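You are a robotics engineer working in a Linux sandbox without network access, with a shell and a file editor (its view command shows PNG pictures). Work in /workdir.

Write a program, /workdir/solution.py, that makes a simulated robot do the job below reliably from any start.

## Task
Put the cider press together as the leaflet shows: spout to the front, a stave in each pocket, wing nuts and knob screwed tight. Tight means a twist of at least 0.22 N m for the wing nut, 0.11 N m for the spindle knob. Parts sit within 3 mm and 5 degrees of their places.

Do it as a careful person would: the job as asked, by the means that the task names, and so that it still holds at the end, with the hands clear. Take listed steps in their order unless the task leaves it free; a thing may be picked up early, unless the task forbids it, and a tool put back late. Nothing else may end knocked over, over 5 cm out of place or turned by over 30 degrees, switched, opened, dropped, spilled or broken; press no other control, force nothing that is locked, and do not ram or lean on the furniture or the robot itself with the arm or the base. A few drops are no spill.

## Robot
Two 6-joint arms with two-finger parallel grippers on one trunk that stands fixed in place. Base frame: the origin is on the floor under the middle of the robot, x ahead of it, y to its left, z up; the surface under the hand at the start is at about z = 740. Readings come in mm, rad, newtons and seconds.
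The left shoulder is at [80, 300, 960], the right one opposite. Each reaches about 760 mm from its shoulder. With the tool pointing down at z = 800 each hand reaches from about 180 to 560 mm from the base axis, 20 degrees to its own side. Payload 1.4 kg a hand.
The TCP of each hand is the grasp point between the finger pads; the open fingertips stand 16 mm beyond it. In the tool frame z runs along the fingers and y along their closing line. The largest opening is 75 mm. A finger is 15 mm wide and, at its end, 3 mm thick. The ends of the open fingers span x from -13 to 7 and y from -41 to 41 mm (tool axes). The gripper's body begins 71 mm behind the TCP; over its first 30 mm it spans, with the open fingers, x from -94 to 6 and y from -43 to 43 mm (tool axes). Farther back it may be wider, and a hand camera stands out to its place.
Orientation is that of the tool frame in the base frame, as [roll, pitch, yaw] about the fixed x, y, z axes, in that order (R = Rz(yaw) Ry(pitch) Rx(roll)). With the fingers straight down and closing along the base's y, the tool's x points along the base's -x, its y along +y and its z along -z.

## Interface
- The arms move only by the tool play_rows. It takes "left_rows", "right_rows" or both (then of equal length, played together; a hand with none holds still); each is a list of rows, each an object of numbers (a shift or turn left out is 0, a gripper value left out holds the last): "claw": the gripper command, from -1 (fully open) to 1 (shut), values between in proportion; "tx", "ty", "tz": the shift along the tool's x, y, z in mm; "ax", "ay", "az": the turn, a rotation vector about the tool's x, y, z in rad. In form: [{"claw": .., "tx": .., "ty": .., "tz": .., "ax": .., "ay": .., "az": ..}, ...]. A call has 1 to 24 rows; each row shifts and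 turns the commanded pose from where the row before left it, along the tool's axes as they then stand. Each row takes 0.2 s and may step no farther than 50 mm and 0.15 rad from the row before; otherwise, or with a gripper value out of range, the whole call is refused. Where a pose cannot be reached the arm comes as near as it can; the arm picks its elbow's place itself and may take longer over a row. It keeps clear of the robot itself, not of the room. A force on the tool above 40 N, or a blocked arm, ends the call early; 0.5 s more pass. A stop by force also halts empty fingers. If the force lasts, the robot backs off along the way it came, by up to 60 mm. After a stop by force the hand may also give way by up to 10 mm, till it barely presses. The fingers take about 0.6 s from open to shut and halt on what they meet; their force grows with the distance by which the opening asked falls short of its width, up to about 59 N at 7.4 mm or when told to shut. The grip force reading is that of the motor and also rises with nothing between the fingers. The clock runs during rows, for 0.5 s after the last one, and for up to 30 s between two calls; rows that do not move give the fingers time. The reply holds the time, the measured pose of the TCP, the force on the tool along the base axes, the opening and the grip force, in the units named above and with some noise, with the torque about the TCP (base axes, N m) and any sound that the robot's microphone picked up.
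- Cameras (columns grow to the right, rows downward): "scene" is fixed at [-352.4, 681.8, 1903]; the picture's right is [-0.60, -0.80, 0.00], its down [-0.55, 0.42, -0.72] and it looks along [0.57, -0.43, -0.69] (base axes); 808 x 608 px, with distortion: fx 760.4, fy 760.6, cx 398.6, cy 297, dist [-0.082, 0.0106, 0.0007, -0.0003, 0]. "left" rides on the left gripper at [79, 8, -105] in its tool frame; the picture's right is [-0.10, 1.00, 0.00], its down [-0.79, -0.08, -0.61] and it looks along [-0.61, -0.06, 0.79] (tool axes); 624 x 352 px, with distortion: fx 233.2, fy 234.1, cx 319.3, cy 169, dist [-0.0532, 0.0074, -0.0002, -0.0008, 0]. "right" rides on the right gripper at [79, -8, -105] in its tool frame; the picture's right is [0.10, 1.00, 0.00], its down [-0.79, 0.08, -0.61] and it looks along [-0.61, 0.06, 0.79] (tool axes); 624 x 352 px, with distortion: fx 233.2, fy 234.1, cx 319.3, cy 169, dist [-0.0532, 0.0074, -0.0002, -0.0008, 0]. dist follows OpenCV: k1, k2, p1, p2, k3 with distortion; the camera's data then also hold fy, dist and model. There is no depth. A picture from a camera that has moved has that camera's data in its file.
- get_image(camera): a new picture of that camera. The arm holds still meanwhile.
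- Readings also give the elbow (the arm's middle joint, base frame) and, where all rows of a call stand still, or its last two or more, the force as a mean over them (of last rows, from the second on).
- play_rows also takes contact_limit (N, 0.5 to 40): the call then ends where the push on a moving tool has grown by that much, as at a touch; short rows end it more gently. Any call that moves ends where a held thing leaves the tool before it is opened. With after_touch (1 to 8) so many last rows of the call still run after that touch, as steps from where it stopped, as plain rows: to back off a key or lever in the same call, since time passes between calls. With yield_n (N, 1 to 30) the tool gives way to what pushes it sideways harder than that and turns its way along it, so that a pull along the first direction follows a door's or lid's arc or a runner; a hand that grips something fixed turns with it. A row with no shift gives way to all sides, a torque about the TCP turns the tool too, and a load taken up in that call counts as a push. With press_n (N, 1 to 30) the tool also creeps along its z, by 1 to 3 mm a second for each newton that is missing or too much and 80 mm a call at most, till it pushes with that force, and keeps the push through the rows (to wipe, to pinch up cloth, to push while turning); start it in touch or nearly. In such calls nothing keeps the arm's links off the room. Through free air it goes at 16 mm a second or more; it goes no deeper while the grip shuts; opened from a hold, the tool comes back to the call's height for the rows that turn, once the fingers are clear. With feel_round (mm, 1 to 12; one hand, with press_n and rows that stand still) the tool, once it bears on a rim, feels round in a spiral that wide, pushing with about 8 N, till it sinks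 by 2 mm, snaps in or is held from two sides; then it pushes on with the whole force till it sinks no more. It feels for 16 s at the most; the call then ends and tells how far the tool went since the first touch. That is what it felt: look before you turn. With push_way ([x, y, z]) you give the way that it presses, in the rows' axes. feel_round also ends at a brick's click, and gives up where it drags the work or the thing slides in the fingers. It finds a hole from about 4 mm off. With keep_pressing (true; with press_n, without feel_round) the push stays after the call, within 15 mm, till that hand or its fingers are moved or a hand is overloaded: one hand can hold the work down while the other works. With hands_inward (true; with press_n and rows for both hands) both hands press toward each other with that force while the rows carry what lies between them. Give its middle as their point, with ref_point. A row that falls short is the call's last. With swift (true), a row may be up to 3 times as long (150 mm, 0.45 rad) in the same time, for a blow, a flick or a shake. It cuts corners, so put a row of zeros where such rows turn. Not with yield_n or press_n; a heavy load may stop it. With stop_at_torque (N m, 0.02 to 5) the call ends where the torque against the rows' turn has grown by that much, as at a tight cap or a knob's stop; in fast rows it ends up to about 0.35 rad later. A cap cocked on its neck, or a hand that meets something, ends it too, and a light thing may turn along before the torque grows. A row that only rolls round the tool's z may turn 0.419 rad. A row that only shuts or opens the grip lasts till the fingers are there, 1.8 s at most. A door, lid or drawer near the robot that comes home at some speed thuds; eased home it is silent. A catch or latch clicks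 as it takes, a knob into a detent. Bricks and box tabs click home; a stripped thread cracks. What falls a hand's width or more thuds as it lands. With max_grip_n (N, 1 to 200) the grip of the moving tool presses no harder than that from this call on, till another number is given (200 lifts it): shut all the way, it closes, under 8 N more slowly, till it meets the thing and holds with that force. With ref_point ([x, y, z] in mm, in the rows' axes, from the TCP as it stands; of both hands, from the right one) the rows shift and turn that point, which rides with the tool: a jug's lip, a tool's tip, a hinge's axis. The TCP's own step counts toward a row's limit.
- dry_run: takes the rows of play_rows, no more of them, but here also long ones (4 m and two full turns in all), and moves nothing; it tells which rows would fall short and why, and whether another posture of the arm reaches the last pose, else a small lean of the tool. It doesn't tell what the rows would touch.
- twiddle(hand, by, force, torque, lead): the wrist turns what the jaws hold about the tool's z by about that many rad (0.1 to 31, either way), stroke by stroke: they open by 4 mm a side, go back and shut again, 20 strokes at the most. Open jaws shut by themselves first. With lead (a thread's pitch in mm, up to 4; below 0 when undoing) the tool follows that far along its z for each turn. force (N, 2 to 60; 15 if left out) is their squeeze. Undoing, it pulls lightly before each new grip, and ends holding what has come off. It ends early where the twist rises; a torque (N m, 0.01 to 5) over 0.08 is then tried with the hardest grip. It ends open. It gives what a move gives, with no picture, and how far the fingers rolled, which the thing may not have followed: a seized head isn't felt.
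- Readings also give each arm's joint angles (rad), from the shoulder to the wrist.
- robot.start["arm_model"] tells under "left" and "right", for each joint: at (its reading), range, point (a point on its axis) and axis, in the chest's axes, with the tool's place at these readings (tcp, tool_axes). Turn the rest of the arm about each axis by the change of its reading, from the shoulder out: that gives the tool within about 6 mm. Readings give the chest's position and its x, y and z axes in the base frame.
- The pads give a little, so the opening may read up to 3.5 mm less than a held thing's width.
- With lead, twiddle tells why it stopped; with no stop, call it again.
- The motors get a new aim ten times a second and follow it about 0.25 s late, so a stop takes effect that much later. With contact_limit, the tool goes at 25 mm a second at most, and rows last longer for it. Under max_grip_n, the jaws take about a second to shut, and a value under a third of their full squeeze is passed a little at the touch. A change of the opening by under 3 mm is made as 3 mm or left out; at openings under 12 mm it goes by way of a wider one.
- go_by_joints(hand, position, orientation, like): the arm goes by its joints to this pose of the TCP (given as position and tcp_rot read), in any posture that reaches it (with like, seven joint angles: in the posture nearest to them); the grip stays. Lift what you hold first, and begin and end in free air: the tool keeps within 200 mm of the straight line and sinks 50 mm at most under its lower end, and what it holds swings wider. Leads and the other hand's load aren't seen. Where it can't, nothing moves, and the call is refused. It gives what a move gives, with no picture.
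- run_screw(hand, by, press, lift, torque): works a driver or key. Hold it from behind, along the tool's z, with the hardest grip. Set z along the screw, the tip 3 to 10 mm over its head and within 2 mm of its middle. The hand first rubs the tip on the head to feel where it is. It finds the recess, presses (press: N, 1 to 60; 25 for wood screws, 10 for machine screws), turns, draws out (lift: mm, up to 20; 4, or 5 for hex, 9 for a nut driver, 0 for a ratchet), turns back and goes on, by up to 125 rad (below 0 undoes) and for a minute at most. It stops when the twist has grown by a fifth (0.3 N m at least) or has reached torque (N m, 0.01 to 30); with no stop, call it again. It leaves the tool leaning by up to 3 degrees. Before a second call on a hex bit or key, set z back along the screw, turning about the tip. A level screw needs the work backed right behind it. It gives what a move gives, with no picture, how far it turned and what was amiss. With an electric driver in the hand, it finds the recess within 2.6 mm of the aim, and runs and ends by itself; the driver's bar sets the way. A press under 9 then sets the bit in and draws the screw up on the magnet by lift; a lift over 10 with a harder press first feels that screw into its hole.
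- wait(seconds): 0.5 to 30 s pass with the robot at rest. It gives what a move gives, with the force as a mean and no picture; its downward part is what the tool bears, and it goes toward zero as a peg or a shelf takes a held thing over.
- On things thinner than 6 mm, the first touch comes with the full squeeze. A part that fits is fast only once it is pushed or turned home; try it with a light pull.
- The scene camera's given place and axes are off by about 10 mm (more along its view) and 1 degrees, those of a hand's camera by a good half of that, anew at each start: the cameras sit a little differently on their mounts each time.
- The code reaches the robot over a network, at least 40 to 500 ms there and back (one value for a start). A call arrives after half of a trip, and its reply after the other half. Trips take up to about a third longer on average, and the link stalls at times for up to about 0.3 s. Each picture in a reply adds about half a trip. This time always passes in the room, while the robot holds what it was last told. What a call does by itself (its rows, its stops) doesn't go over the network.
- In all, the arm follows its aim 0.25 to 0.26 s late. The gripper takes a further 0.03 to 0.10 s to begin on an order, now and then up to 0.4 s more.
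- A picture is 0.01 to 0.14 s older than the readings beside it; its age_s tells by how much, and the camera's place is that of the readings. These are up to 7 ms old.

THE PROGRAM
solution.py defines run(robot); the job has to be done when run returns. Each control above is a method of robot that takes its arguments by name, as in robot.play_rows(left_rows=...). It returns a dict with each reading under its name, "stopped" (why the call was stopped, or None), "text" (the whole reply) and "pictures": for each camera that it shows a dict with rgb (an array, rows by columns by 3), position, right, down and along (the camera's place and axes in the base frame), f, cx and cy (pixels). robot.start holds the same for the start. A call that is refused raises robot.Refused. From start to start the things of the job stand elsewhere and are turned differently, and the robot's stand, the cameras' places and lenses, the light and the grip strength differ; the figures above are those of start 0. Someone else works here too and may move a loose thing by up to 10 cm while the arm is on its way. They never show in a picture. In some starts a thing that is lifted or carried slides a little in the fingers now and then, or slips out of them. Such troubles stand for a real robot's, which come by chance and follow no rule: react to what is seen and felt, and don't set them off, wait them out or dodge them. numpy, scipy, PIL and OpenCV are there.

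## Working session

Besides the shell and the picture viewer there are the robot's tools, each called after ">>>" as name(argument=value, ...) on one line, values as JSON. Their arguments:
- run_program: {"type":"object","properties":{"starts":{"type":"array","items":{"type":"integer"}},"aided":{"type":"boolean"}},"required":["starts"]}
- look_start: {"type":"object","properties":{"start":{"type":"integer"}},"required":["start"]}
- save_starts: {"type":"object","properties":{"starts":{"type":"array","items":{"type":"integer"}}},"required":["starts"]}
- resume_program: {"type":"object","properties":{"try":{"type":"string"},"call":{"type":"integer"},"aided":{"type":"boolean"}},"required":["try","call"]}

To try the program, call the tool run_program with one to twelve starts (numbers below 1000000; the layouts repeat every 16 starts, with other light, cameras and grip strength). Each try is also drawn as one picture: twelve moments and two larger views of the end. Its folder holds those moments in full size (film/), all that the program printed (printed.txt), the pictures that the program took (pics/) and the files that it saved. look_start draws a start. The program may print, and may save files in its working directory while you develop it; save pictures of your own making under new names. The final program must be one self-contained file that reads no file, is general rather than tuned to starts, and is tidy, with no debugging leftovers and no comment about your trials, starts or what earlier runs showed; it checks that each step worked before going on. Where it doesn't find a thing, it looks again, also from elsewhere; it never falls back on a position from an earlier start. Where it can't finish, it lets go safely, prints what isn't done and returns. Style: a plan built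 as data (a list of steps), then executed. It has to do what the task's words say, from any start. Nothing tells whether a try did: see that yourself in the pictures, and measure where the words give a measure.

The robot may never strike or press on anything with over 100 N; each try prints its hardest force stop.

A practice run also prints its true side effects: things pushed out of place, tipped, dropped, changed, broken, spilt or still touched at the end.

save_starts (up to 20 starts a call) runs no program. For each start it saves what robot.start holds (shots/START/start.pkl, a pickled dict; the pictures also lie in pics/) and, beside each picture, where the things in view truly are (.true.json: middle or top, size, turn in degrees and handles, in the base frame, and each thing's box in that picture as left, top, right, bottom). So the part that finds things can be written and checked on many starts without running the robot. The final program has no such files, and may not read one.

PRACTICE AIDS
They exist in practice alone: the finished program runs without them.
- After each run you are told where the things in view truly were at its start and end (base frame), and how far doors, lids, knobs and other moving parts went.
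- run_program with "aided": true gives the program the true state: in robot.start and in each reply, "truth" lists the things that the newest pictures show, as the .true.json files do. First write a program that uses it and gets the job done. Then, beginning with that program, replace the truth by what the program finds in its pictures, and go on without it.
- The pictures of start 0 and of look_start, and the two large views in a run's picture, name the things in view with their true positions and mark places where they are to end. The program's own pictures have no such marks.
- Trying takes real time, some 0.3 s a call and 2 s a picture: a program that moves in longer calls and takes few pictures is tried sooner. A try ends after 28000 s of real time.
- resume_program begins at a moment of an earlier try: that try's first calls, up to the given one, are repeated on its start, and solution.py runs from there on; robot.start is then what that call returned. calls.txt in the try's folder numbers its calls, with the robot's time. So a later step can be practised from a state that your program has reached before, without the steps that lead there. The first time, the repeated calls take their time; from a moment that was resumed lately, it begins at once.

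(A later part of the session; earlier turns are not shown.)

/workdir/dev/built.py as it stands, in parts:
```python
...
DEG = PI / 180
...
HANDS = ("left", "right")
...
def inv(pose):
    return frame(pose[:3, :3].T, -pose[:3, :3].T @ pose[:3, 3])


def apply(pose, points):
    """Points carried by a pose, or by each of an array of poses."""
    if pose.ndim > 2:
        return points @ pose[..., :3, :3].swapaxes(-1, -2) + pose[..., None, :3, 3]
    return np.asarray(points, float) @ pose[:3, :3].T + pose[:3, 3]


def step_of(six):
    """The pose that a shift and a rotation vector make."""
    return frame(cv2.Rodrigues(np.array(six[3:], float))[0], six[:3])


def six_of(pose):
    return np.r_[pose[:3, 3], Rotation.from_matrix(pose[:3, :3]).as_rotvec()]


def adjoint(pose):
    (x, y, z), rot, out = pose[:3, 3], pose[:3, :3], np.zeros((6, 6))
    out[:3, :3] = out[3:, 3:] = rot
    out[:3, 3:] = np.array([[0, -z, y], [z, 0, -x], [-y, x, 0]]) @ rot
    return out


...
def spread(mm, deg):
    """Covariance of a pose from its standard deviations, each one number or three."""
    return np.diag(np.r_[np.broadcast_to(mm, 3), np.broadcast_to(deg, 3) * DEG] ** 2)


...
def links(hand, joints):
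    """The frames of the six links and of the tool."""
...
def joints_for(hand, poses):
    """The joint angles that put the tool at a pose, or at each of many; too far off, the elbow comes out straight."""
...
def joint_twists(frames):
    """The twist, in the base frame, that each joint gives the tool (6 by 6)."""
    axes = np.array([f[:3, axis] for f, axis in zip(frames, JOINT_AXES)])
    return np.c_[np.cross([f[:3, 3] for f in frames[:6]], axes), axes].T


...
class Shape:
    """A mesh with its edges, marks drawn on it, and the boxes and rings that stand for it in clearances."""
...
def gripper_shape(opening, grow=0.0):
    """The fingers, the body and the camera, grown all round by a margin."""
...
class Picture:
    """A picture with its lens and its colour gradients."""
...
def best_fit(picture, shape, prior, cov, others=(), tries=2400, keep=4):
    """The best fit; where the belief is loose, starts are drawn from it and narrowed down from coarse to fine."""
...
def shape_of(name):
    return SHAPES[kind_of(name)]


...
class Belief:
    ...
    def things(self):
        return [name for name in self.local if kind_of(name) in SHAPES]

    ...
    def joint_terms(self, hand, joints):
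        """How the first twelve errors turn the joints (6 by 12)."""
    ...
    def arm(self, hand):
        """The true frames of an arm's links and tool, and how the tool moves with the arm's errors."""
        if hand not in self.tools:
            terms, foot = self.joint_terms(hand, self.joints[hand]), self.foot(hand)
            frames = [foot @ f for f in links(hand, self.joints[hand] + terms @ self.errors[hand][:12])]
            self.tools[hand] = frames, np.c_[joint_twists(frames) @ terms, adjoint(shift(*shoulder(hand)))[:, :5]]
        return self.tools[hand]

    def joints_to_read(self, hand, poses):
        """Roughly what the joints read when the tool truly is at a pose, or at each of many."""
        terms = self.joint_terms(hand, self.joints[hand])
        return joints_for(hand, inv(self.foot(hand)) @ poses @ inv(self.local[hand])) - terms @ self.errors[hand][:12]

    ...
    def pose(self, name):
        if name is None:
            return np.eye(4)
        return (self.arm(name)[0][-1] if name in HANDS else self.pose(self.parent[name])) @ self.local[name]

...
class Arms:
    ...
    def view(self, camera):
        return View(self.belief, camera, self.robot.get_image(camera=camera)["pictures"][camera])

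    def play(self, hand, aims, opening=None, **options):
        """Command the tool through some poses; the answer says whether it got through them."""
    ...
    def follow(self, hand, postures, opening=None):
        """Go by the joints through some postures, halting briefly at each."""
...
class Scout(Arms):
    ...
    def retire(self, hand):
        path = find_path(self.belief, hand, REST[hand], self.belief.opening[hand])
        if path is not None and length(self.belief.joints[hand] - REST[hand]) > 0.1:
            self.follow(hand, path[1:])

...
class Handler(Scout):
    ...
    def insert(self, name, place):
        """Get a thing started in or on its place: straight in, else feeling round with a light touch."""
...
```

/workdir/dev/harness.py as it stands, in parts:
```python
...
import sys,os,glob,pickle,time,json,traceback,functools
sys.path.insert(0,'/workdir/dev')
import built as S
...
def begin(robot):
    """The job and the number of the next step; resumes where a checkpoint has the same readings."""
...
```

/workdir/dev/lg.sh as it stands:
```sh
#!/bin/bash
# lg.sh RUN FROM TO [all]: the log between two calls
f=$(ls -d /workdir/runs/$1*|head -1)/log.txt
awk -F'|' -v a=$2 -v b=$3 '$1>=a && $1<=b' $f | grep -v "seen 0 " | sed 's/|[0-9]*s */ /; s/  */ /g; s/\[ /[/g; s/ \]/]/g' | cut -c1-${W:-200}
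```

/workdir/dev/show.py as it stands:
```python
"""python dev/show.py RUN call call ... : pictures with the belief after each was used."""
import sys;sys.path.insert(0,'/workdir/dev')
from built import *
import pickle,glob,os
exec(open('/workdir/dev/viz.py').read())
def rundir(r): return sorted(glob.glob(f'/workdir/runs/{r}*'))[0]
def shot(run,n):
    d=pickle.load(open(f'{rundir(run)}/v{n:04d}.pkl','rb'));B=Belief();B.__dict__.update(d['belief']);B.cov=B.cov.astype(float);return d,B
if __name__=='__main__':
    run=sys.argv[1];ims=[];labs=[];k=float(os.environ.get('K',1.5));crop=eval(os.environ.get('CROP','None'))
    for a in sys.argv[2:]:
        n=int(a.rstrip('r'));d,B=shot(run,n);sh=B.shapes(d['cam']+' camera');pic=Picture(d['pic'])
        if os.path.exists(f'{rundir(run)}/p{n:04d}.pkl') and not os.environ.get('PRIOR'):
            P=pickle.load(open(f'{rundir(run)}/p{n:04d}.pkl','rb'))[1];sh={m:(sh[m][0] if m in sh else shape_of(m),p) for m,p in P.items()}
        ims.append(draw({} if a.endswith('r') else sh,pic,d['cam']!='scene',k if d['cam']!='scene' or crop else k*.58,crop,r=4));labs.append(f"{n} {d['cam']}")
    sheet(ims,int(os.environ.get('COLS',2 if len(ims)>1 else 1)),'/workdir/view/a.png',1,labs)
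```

View /workdir/view/a.png

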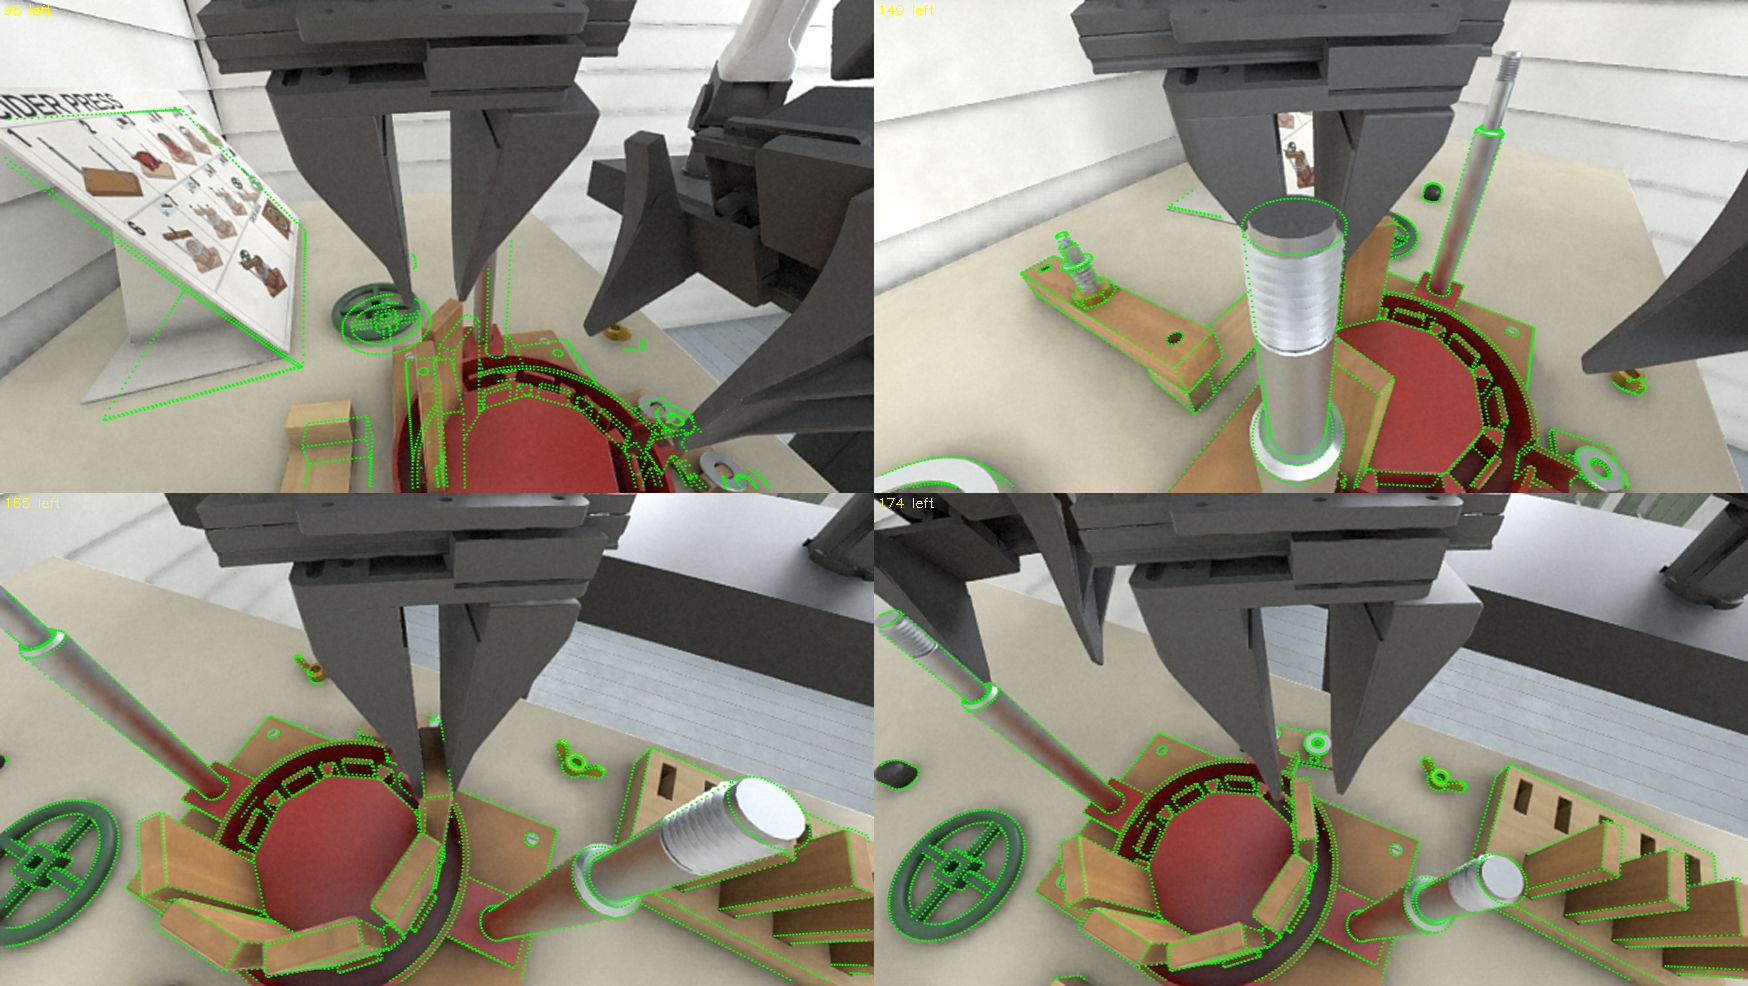

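```bash
cd /workdir; W=300 dev/lg.sh 019 87 99 | grep -v " sup "; python - <<'E'
import sys;sys.path.insert(0,'dev')
from show import *
np.set_printoptions(precision=1,suppress=True,linewidth=190)
for n in (86,98,101):
    d,B=shot('019',n);p=d['pic'];print(n,p['age_s'],apply(inv(links('left',B.joints['left'])[-1]),p['position']))
E
```

```text
87 play 13 r [386.3 -6.5 843.2] F[0.2 0.7 0.5] T[-0.07, 0.02, -0.03] w75.0
89 play 1 l [500.6 -4.8 903.7] F[-9.6 6. -2.1] T[-0.07, -0.07, -0.05] w8.9
89 doubt 0.61 weight 0.21
89 off stave 2 [2. -0.4 24.5] [-0.2 -0.3 0.3]
90 play 1 l [500.1 -4.5 898.7] F[-1.1 0.5 -1.1] T[0.03, 0.0, 0.03] w8.9
90 doubt 0.67 weight 0.21
90 off stave 2 [1.7 -0.3 19.7] [-0.2 -0.3 0.1]
91 play 1 l [500.7 -5.2 902.6] F[7.2 -2.8 1.6] T[0.03, 0.02, -0.06] w8.9
91 doubt 0.73 weight 0.20
91 off stave 2 [2.7 -1.3 23.6] [-0.3 -0.5 0.1]
92 play 9 l [499.2 -5. 895.3] F[3.2 -0.8 1.5] T[0.05, -0.03, 0.0] w8.9
92 off stave 2 [0.7 -0.7 16.4] [-0.2 -0.1 0.1]
93 play 24 l [498.9 -5.3 893.5] F[4.1 -3.2 1.] T[-0.04, 0.02, 0.01] w8.9
93 off stave 2 [0.1 -0.8 14.7] [-0. 0.1 0.]
94 play 2 l [499. -5.5 881.3] F[5.4 -3.2 0.2] T[0.01, 0.03, -0.06] w8.9
95 play 1 l [498.6 -4.8 879.6] F[9.9 -5.5 0.7] T[0.04, 0.04, 0.02] w8.9
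95 off stave 2 [0.1 -0.8 0.9] [-0.1 -0.1 -0.]
96 play 1 l [499.4 -6. 885.5] F[0.6 0.6 -0.1] T[0.01, 0.0, 0.01] w17.9
97 play 4 l [503. 0.8 940.8] F[-3.6 1.2 -1.8] T[-0.05, -0.12, 0.02] w17.9
98 off stave 2 [0.1 -0.8 0.9] [-0.1 -0.1 -0.]
99 wait 0 {'seconds': 0.5} l [503.5 0.3 941.9] F[-3.6 1.6 -1.5] T[-0.08, -0.17, 0.02] w17.9 r [386. -6.6 842.4] F[0.3 0. 0.9] T[-0.01, -0.03, -0.03] w75.0
99 CHECKPOINT 3 
99 FETCH stave 3 left w 32 tilt 5 at [297.3 267.4 745.9]
99 travel left
86 0.049 [  79.4    7.6 -105.4]
98 0.036 [  79.8    7.3 -105. ]
101 0.049 [  80.1    7.5 -105.4]
```

```bash
cd /workdir; cat > dev/t23.py <<'E'
import sys;sys.path.insert(0,'dev')
from show import *
np.set_printoptions(precision=2,suppress=True,linewidth=190)
def whole(run,n):
    d,B=shot(run,n);h=d['cam'];pic=Picture(d['pic']);T=B.pose(h)
    S=Shape([(apply(inv(T)@B.pose(m),a),b,c) for m in B.things() if m!='leaflet' and B.parent[m] not in HANDS for a,b,c in shape_of(m).pieces])
    P=inv(B.local[h+' camera']);f=best_fit(pic,S,P,spread(6,2.5),[(gripper_shape(round(B.opening[h]),1.),P)],tries=20000,keep=8)
    e=six_of(inv(f.pose)@P);fr=B.arm(h)[0];dq=np.linalg.solve(joint_twists(fr),adjoint(T)@e)
    print(n,h,'sup %.2f'%f.support,e[:3],e[3:]/DEG,'dq',dq/DEG,'q',(B.joints[h]/DEG).round(),'tau',B.joint_terms(h,B.joints[h])[1:5,6:10].diagonal())
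if __name__=='__main__':
    for n in sys.argv[2:]:whole(sys.argv[1],int(n))
E
python dev/t23.py 019 84 86 98 101 123 150 2>&1 | tail -8
```

```text
84 left sup 0.68 [ 1.35 -2.15  0.08] [ 0.05 -0.    0.13] dq [-0.01 -2.03  4.08 -2.01  0.03  0.14] q [-31.  60.  29.  75.  23.  54.] tau [12.58  5.28  0.39 -0.19]
86 left sup 0.68 [ 0.63 -0.26  0.4 ] [-0.17 -0.16  0.06] dq [ 0.04 -1.07  2.24 -1.4   0.05  0.  ] q [-31.  60.  33.  73.  24.  54.] tau [12.68  5.34  0.35 -0.19]
98 left sup 0.69 [ 8.45 -7.19  6.6 ] [ 1.37  0.94 -0.57] dq [  0.04 -10.69  23.54 -11.05  -0.03   0.13] q [-30.  62.  19.  82.  23.  55.] tau [12.44  5.02  0.41 -0.18]
101 left sup 0.73 [-0.11 -0.34  0.11] [-0.07 -0.1  -0.25] dq [ 0.03 -0.1   0.1  -0.08  0.09 -0.23] q [-13.  -6. 129.  54.   7.  81.] tau [ 4.02  4.91  0.06 -0.01]
123 left sup 0.67 [ 0.47  0.57 -1.36] [-0.28 -0.01  0.03] dq [ 0.06 -0.25  0.15 -0.15 -0.11  0.07] q [-34.  48.  49.  79.   8.  63.] tau [11.3   5.09  0.08 -0.02]
150 left sup 0.70 [ 0.12  0.5  -0.08] [-0.18 -0.   -0.05] dq [ 0.01 -0.08  0.13 -0.12 -0.17 -0.05] q [-30.  46.  50.  68.   8.  17.] tau [11.44  5.37  0.36 -0.06]
```

```bash
cd /workdir; python - <<'E'
import sys;sys.path.insert(0,'dev')
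from t23 import *
for n in (81,84,86,88,98,101,123,206):
    d,B=shot('019',n);e=B.errors['left'];print(n,(e[:12]/DEG),e[12:15].round(),e[15:]/DEG,six_of(B.local['left'])*[1,1,1,57,57,57],B.play['left'])
E
ls runs/019_start0/pics | head -12 | tr '\n' ' '; cat runs/019_start0/pics/099_left.json 2>/dev/null | head -c 600
```

```text
81 [-0.25  0.03 -0.16  2.01 -1.64  2.33  0.04  0.    0.45  0.36 -0.09 -0.05] [ 5. -6. -4.] [ 0.09 -0.57] [-0.03 -0.04 -0.02  0.   -0.    0.01] [ 1.   -1.   -1.    1.    1.    0.21]
84 [-0.25  0.04 -0.14  1.98 -1.65  2.29  0.04 -0.    0.46  0.37 -0.09 -0.04] [ 5. -6. -4.] [ 0.09 -0.57] [-0. -0. -0.  0. -0.  0.] [ 0.22  1.   -1.   -1.    1.    1.  ]
86 [-0.27  0.07 -0.31  2.22 -1.68  2.24  0.04 -0.02  0.48  0.36 -0.1  -0.04] [ 5. -5. -4.] [ 0.09 -0.56] [ 0.44 -0.53  0.05  0.09  0.06  0.04] [-1.  1.  1. -1.  1.  1.]
88 [-0.27  0.1  -0.3   2.2  -1.67  2.26  0.04 -0.02  0.48  0.37 -0.1  -0.04] [ 5. -5. -4.] [ 0.1  -0.57] [ 0.64 -0.4   0.33  0.03  0.08  0.06] [-0.7   1.    0.85 -1.    1.    1.  ]
98 [-0.25  0.09 -0.34  2.25 -1.65  2.28  0.04 -0.03  0.47  0.38 -0.1  -0.04] [ 5. -5. -5.] [ 0.1  -0.53] [ 0.01 -0.    0.    0.    0.    0.  ] [ 1.    1.   -1.    1.    0.75  1.  ]
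101 [-0.25  0.09 -0.34  2.25 -1.65  2.28  0.04 -0.03  0.47  0.38 -0.1  -0.04] [ 5. -5. -5.] [ 0.1  -0.53] [ 0. -0.  0.  0.  0.  0.] [ 1. -1.  1. -1. -1.  1.]
123 [-0.24  0.19 -0.38  2.24 -1.59  2.29  0.04 -0.03  0.46  0.32 -0.11 -0.06] [ 4. -5. -5.] [ 0.12 -0.58] [ 0.02 -0.01  0.04 -0.   -0.   -0.  ] [ 1.    1.   -1.    1.   -1.    0.23]
206 [-0.21  0.15 -0.51  2.2  -1.61  2.12  0.04  0.01  0.45  0.45 -0.1  -0.04] [ 5. -5. -5.] [ 0.09 -0.58] [-0.03  0.03 -0.01  0.    0.    0.  ] [-1. -1. -1.  1. -1. -1.]
096_left.json 096_left.png 098_left.json 098_left.png 102_left.json 102_left.png 106_left.json 106_left.png 108_left.json 108_left.png 110_right.json 110_right.png 
```

```bash
cd /workdir; python - <<'E'
import sys;sys.path.insert(0,'dev')
from t23 import *
d,B=shot('019',98);T=B.pose('left');Tt=T@step_of(np.r_[8.45,-7.19,6.6,np.array([1.37,.94,-.57])*DEG])
print(T[:3,3],Tt[:3,3],B.joints['left']/DEG,B.joints_to_read('left',Tt)/DEG)
R=links('left',B.joints['left'])[-1];print(R[:3,3])
E
grep -n "left_joint\|^9[5-9]" runs/019_start0/calls.txt | head; ls runs/019_start0/film
```

```text
[502.65   1.7  933.74] [495.73   6.48 923.95] [-30.47  62.33  19.08  81.52  23.46  54.7 ] [-30.43  57.79  30.08  76.86  23.43  54.83]
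[503.    0.8 940.8]
95:95 215.3 s play_rows
96:96 216.8 s play_rows
97:97 218.5 s play_rows
98:98 218.8 s get_image
99:99 220.5 s wait
00_0s.png
01_26s.png
02_47s.png
03_77s.png
04_93s.png
05_139s.png
06_167s.png
07_203s.png
08_239s.png
09_307s.png
10_363s.png
11_410s.png
```

```bash
cd /workdir; cat > solution.py <<'E'
import sys;sys.path.insert(0,'/workdir/dev')
from harness import *
def run(robot):
    job,spy,k=begin(robot);B=job.belief;h='left'
    def rep():
        job.view(h);r=job.reply;a=np.array(r['left_joint angles'])/DEG
        print(spy.n,B.joints[h]/DEG,a[[0,1,3,4,5,6]],joints_for(h,job.aim[h])/DEG,job.sag[h]/DEG,r['left_wrist_force'],r['left_elbow'])
    rep();job.retire('right');job.play(h,[job.aim[h]]);rep()
    q=B.joints[h].copy();q[3]-=5*DEG
    for e in (45,36,30,26,22,19,26,36):
        d=e*DEG-q[2];job.sag[h][:]=0;job.follow(h,[q+np.array([0,-.5,1,-.5,0,0])*d]);rep()
E
```

```text
(no output)
```

>>> resume_program(try="019_start0", call=99)

```text
start 0: the program ran to its end; ended at 243 s after 20 calls; force stops 0; side effects: none; picture: runs/020_start0/film.png
truly, at the start (base frame, mm): juice pan middle [364.0, -302.0, 752.0], turned 85.0 degrees; oak stave middle [307.0, 337.0, 796.0], turned -96.0 degrees; oak stave middle [303.0, 303.0, 796.0], turned -96.0 degrees; oak stave middle [300.0, 269.0, 796.0], turned -96.0 degrees; oak stave middle [296.0, 235.0, 796.0], turned -96.0 degrees; oak stave middle [293.0, 201.0, 796.0], turned -96.0 degrees; oak stave middle [371.0, 313.0, 796.0], turned -96.0 degrees; oak stave middle [367.0, 279.0, 796.0], turned -96.0 degrees; oak stave middle [364.0, 245.0, 796.0], turned -96.0 degrees; oak stave middle [360.0, 211.0, 796.0], turned -96.0 degrees; basket hoop middle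 [613.0, 237.0, 750.0], turned 102.0 degrees; pressing plate middle [519.0, 449.0, 790.0], turned 140.0 degrees; press yoke middle [679.0, 59.0, 792.0], turned -178.0 degrees; post washer middle [309.0, 16.0, 755.0], turned -79.0 degrees; post washer middle [319.0, -35.0, 755.0], turned -79.0 degrees; hand wheel middle [545.0, -217.0, 746.0], turned -88.0 degrees
truly, at the end (base frame, mm): juice pan middle [432.0, -1.0, 778.0], turned -90.0 degrees; oak stave middle [307.0, 337.0, 796.0], turned -96.0 degrees; oak stave middle [303.0, 303.0, 796.0], turned -96.0 degrees; oak stave middle [300.0, 269.0, 796.0], turned -96.0 degrees; oak stave middle [500.0, -1.0, 820.0], turned 180.0 degrees; oak stave middle [488.0, -37.0, 820.0], turned -40.0 degrees; oak stave middle [371.0, 313.0, 796.0], turned -96.0 degrees; oak stave middle [367.0, 279.0, 796.0], turned -96.0 degrees; oak stave middle [363.0, 245.0, 796.0], turned -96.0 degrees; oak stave middle [360.0, 211.0, 796.0], turned -96.0 degrees; basket hoop middle [613.0, 237.0, 750.0], turned 102.0 degrees; pressing plate middle [519.0, 449.0, 790.0], turned 140.0 degrees; press yoke middle [679.0, 59.0, 792.0], turned -178.0 degrees; post washer middle [309.0, 16.0, 755.0], turned -79.0 degrees; post washer middle [319.0, -35.0, 755.0], turned -79.0 degrees; hand wheel middle [545.0, -217.0, 746.0], turned -88.0 degrees
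resumed /workdir/runs/019_start0/c0099.pkl step 3 off 8.3
100 [-30.5  63.7  18.2  81.8  23.5  54.7] [ 30.5  63.6  18.4  81.7  66.6 -54.7] [-30.2  61.6  21.4  81.5  23.7  55.1] [ 0.1 -0.8  1.   0.1  0.1  0.2] [-1.7, 1.5, -1.2] [280.9, 170.0, 1077.1]
103 [-30.4  65.3  15.6  83.4  23.5  54.7] [ 30.4  65.4  15.2  83.6  66.5 -54.7] [-30.2  61.6  21.4  81.5  23.7  55.1] [ 0.1 -0.8  1.   0.1  0.1  0.2] [1.0, -1.3, -1.9] [283.9, 167.9, 1070.1]
105 [-30.5  52.   42.7  65.3  23.4  54.6] [ 30.5  51.9  42.8  65.3  66.6 -54.6] [-30.4  50.3  45.2  63.6  23.5  54.7] [ 0. -1.  1. -1.  0.  0.] [9.1, -4.6, 2.5] [256.0, 184.0, 1123.0]
107 [-30.5  55.7  34.4  69.2  23.4  54.8] [ 30.5  55.4  35.1  68.7  66.6 -54.7] [-30.4  55.3  35.8  68.3  23.5  54.7] [ 0.  -0.5  1.  -0.8  0.  -0. ] [-4.0, 2.9, -2.6] [264.1, 179.1, 1109.8]
109 [-30.7  59.4  27.7  72.5  23.3  54.6] [ 30.7  59.5  27.5  72.6  66.6 -54.7] [-30.4  58.3  29.8  71.3  23.5  54.7] [ 0.2 -1.   1.  -1.   0.   0. ] [6.7, -2.2, 0.0] [273.1, 174.0, 1093.9]
111 [-30.6  61.5  22.9  74.7  23.4  54.7] [ 30.6  61.   23.8  74.2  66.6 -54.7] [-30.3  60.3  25.8  73.3  23.5  54.7] [ 0.1 -1.   1.  -1.   0.  -0. ] [-6.4, 4.8, -1.6] [275.9, 172.1, 1088.2]
113 [-30.5  62.7  20.9  75.7  23.4  54.7] [ 30.5  62.5  21.4  75.5  66.6 -54.7] [-30.4  62.3  21.8  75.3  23.5  54.7] [ 0.  -0.5  0.9 -0.4  0.   0. ] [-3.8, 3.0, -0.1] [279.1, 171.0, 1082.0]
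115 [-30.4  64.5  18.3  77.7  23.4  54.7] [ 30.5  65.8  15.7  79.1  66.6 -54.7] [-30.4  63.8  18.8  76.8  23.5  54.7] [ 0.  -0.8  0.6 -0.8  0.   0. ] [-1.1, 1.1, 1.6] [285.0, 167.9, 1067.9]
117 [-30.4  60.8  25.7  74.   23.5  54.7] [ 30.5  60.9  25.7  74.   66.6 -54.7] [-30.4  59.8  26.2  73.1  23.5  54.7] [ 0.  -0.6  0.1 -0.7  0.   0. ] [7.3, -3.5, 0.7] [276.1, 173.1, 1089.1]
119 [-30.5  55.8  34.   69.4  23.5  54.8] [ 30.4  55.7  34.3  69.2  66.5 -54.8] [-30.4  54.8  36.2  68.1  23.5  54.7] [ 0.  -0.6  1.  -1.   0.  -0. ] [7.9, -4.4, 1.4] [265.1, 178.8, 1108.9]
```

```bash
cd /workdir; ls; wc -l src/*.py; ls dev; ls runs | tail -5; cat solution.py
```

```text
dev
pics
runs
shots
solution.py
src
start0
view
   194 src/a_geom.py
   138 src/b_mesh.py
    83 src/c_hand.py
   198 src/d_vision.py
    95 src/e_parts.py
   191 src/f_belief.py
    51 src/g_colour.py
   211 src/h_sight.py
   118 src/i_grips.py
   147 src/j_plan.py
   103 src/k_paths.py
    75 src/l_arms.py
    47 src/m_steps.py
    75 src/n_look.py
   132 src/o_handle.py
    37 src/q_job.py
  1895 total
__pycache__
ba.py
ba1.py
ba2.py
beliefs
build.py
built.py
checkpoints.txt
data.py
dims.json
err1.py
err2.py
err3.py
fr1.py
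grip.pkl
grip0.pkl
gripfit.py
gripfit2.py
gripfit3.py
harness.py
kin0.py
lg.sh
lib0.py
load.py
models.py
s10.pkl
s10b.pkl
sheet.py
show.py
showlog.py
src_v0
t1.py
t10.py
t11.py
t12.py
t13.py
t14.py
t15.py
t16.py
t17.py
t18.py
t19.py
t2.py
t20.py
t21.py
t22.py
t23.py
t3.py
t4.py
t5.py
t6.py
t7.py
t8.py
t9.py
viz.py
zoom.py
016_start0
017_start0
018_start0
019_start0
020_start0
import sys;sys.path.insert(0,'/workdir/dev')
from harness import *
def run(robot):
    job,spy,k=begin(robot);B=job.belief;h='left'
    def rep():
        job.view(h);r=job.reply;a=np.array(r['left_joint angles'])/DEG
        print(spy.n,B.joints[h]/DEG,a[[0,1,3,4,5,6]],joints_for(h,job.aim[h])/DEG,job.sag[h]/DEG,r['left_wrist_force'],r['left_elbow'])
    rep();job.retire('right');job.play(h,[job.aim[h]]);rep()
    q=B.joints[h].copy();q[3]-=5*DEG
    for e in (45,36,30,26,22,19,26,36):
        d=e*DEG-q[2];job.sag[h][:]=0;job.follow(h,[q+np.array([0,-.5,1,-.5,0,0])*d]);rep()
```

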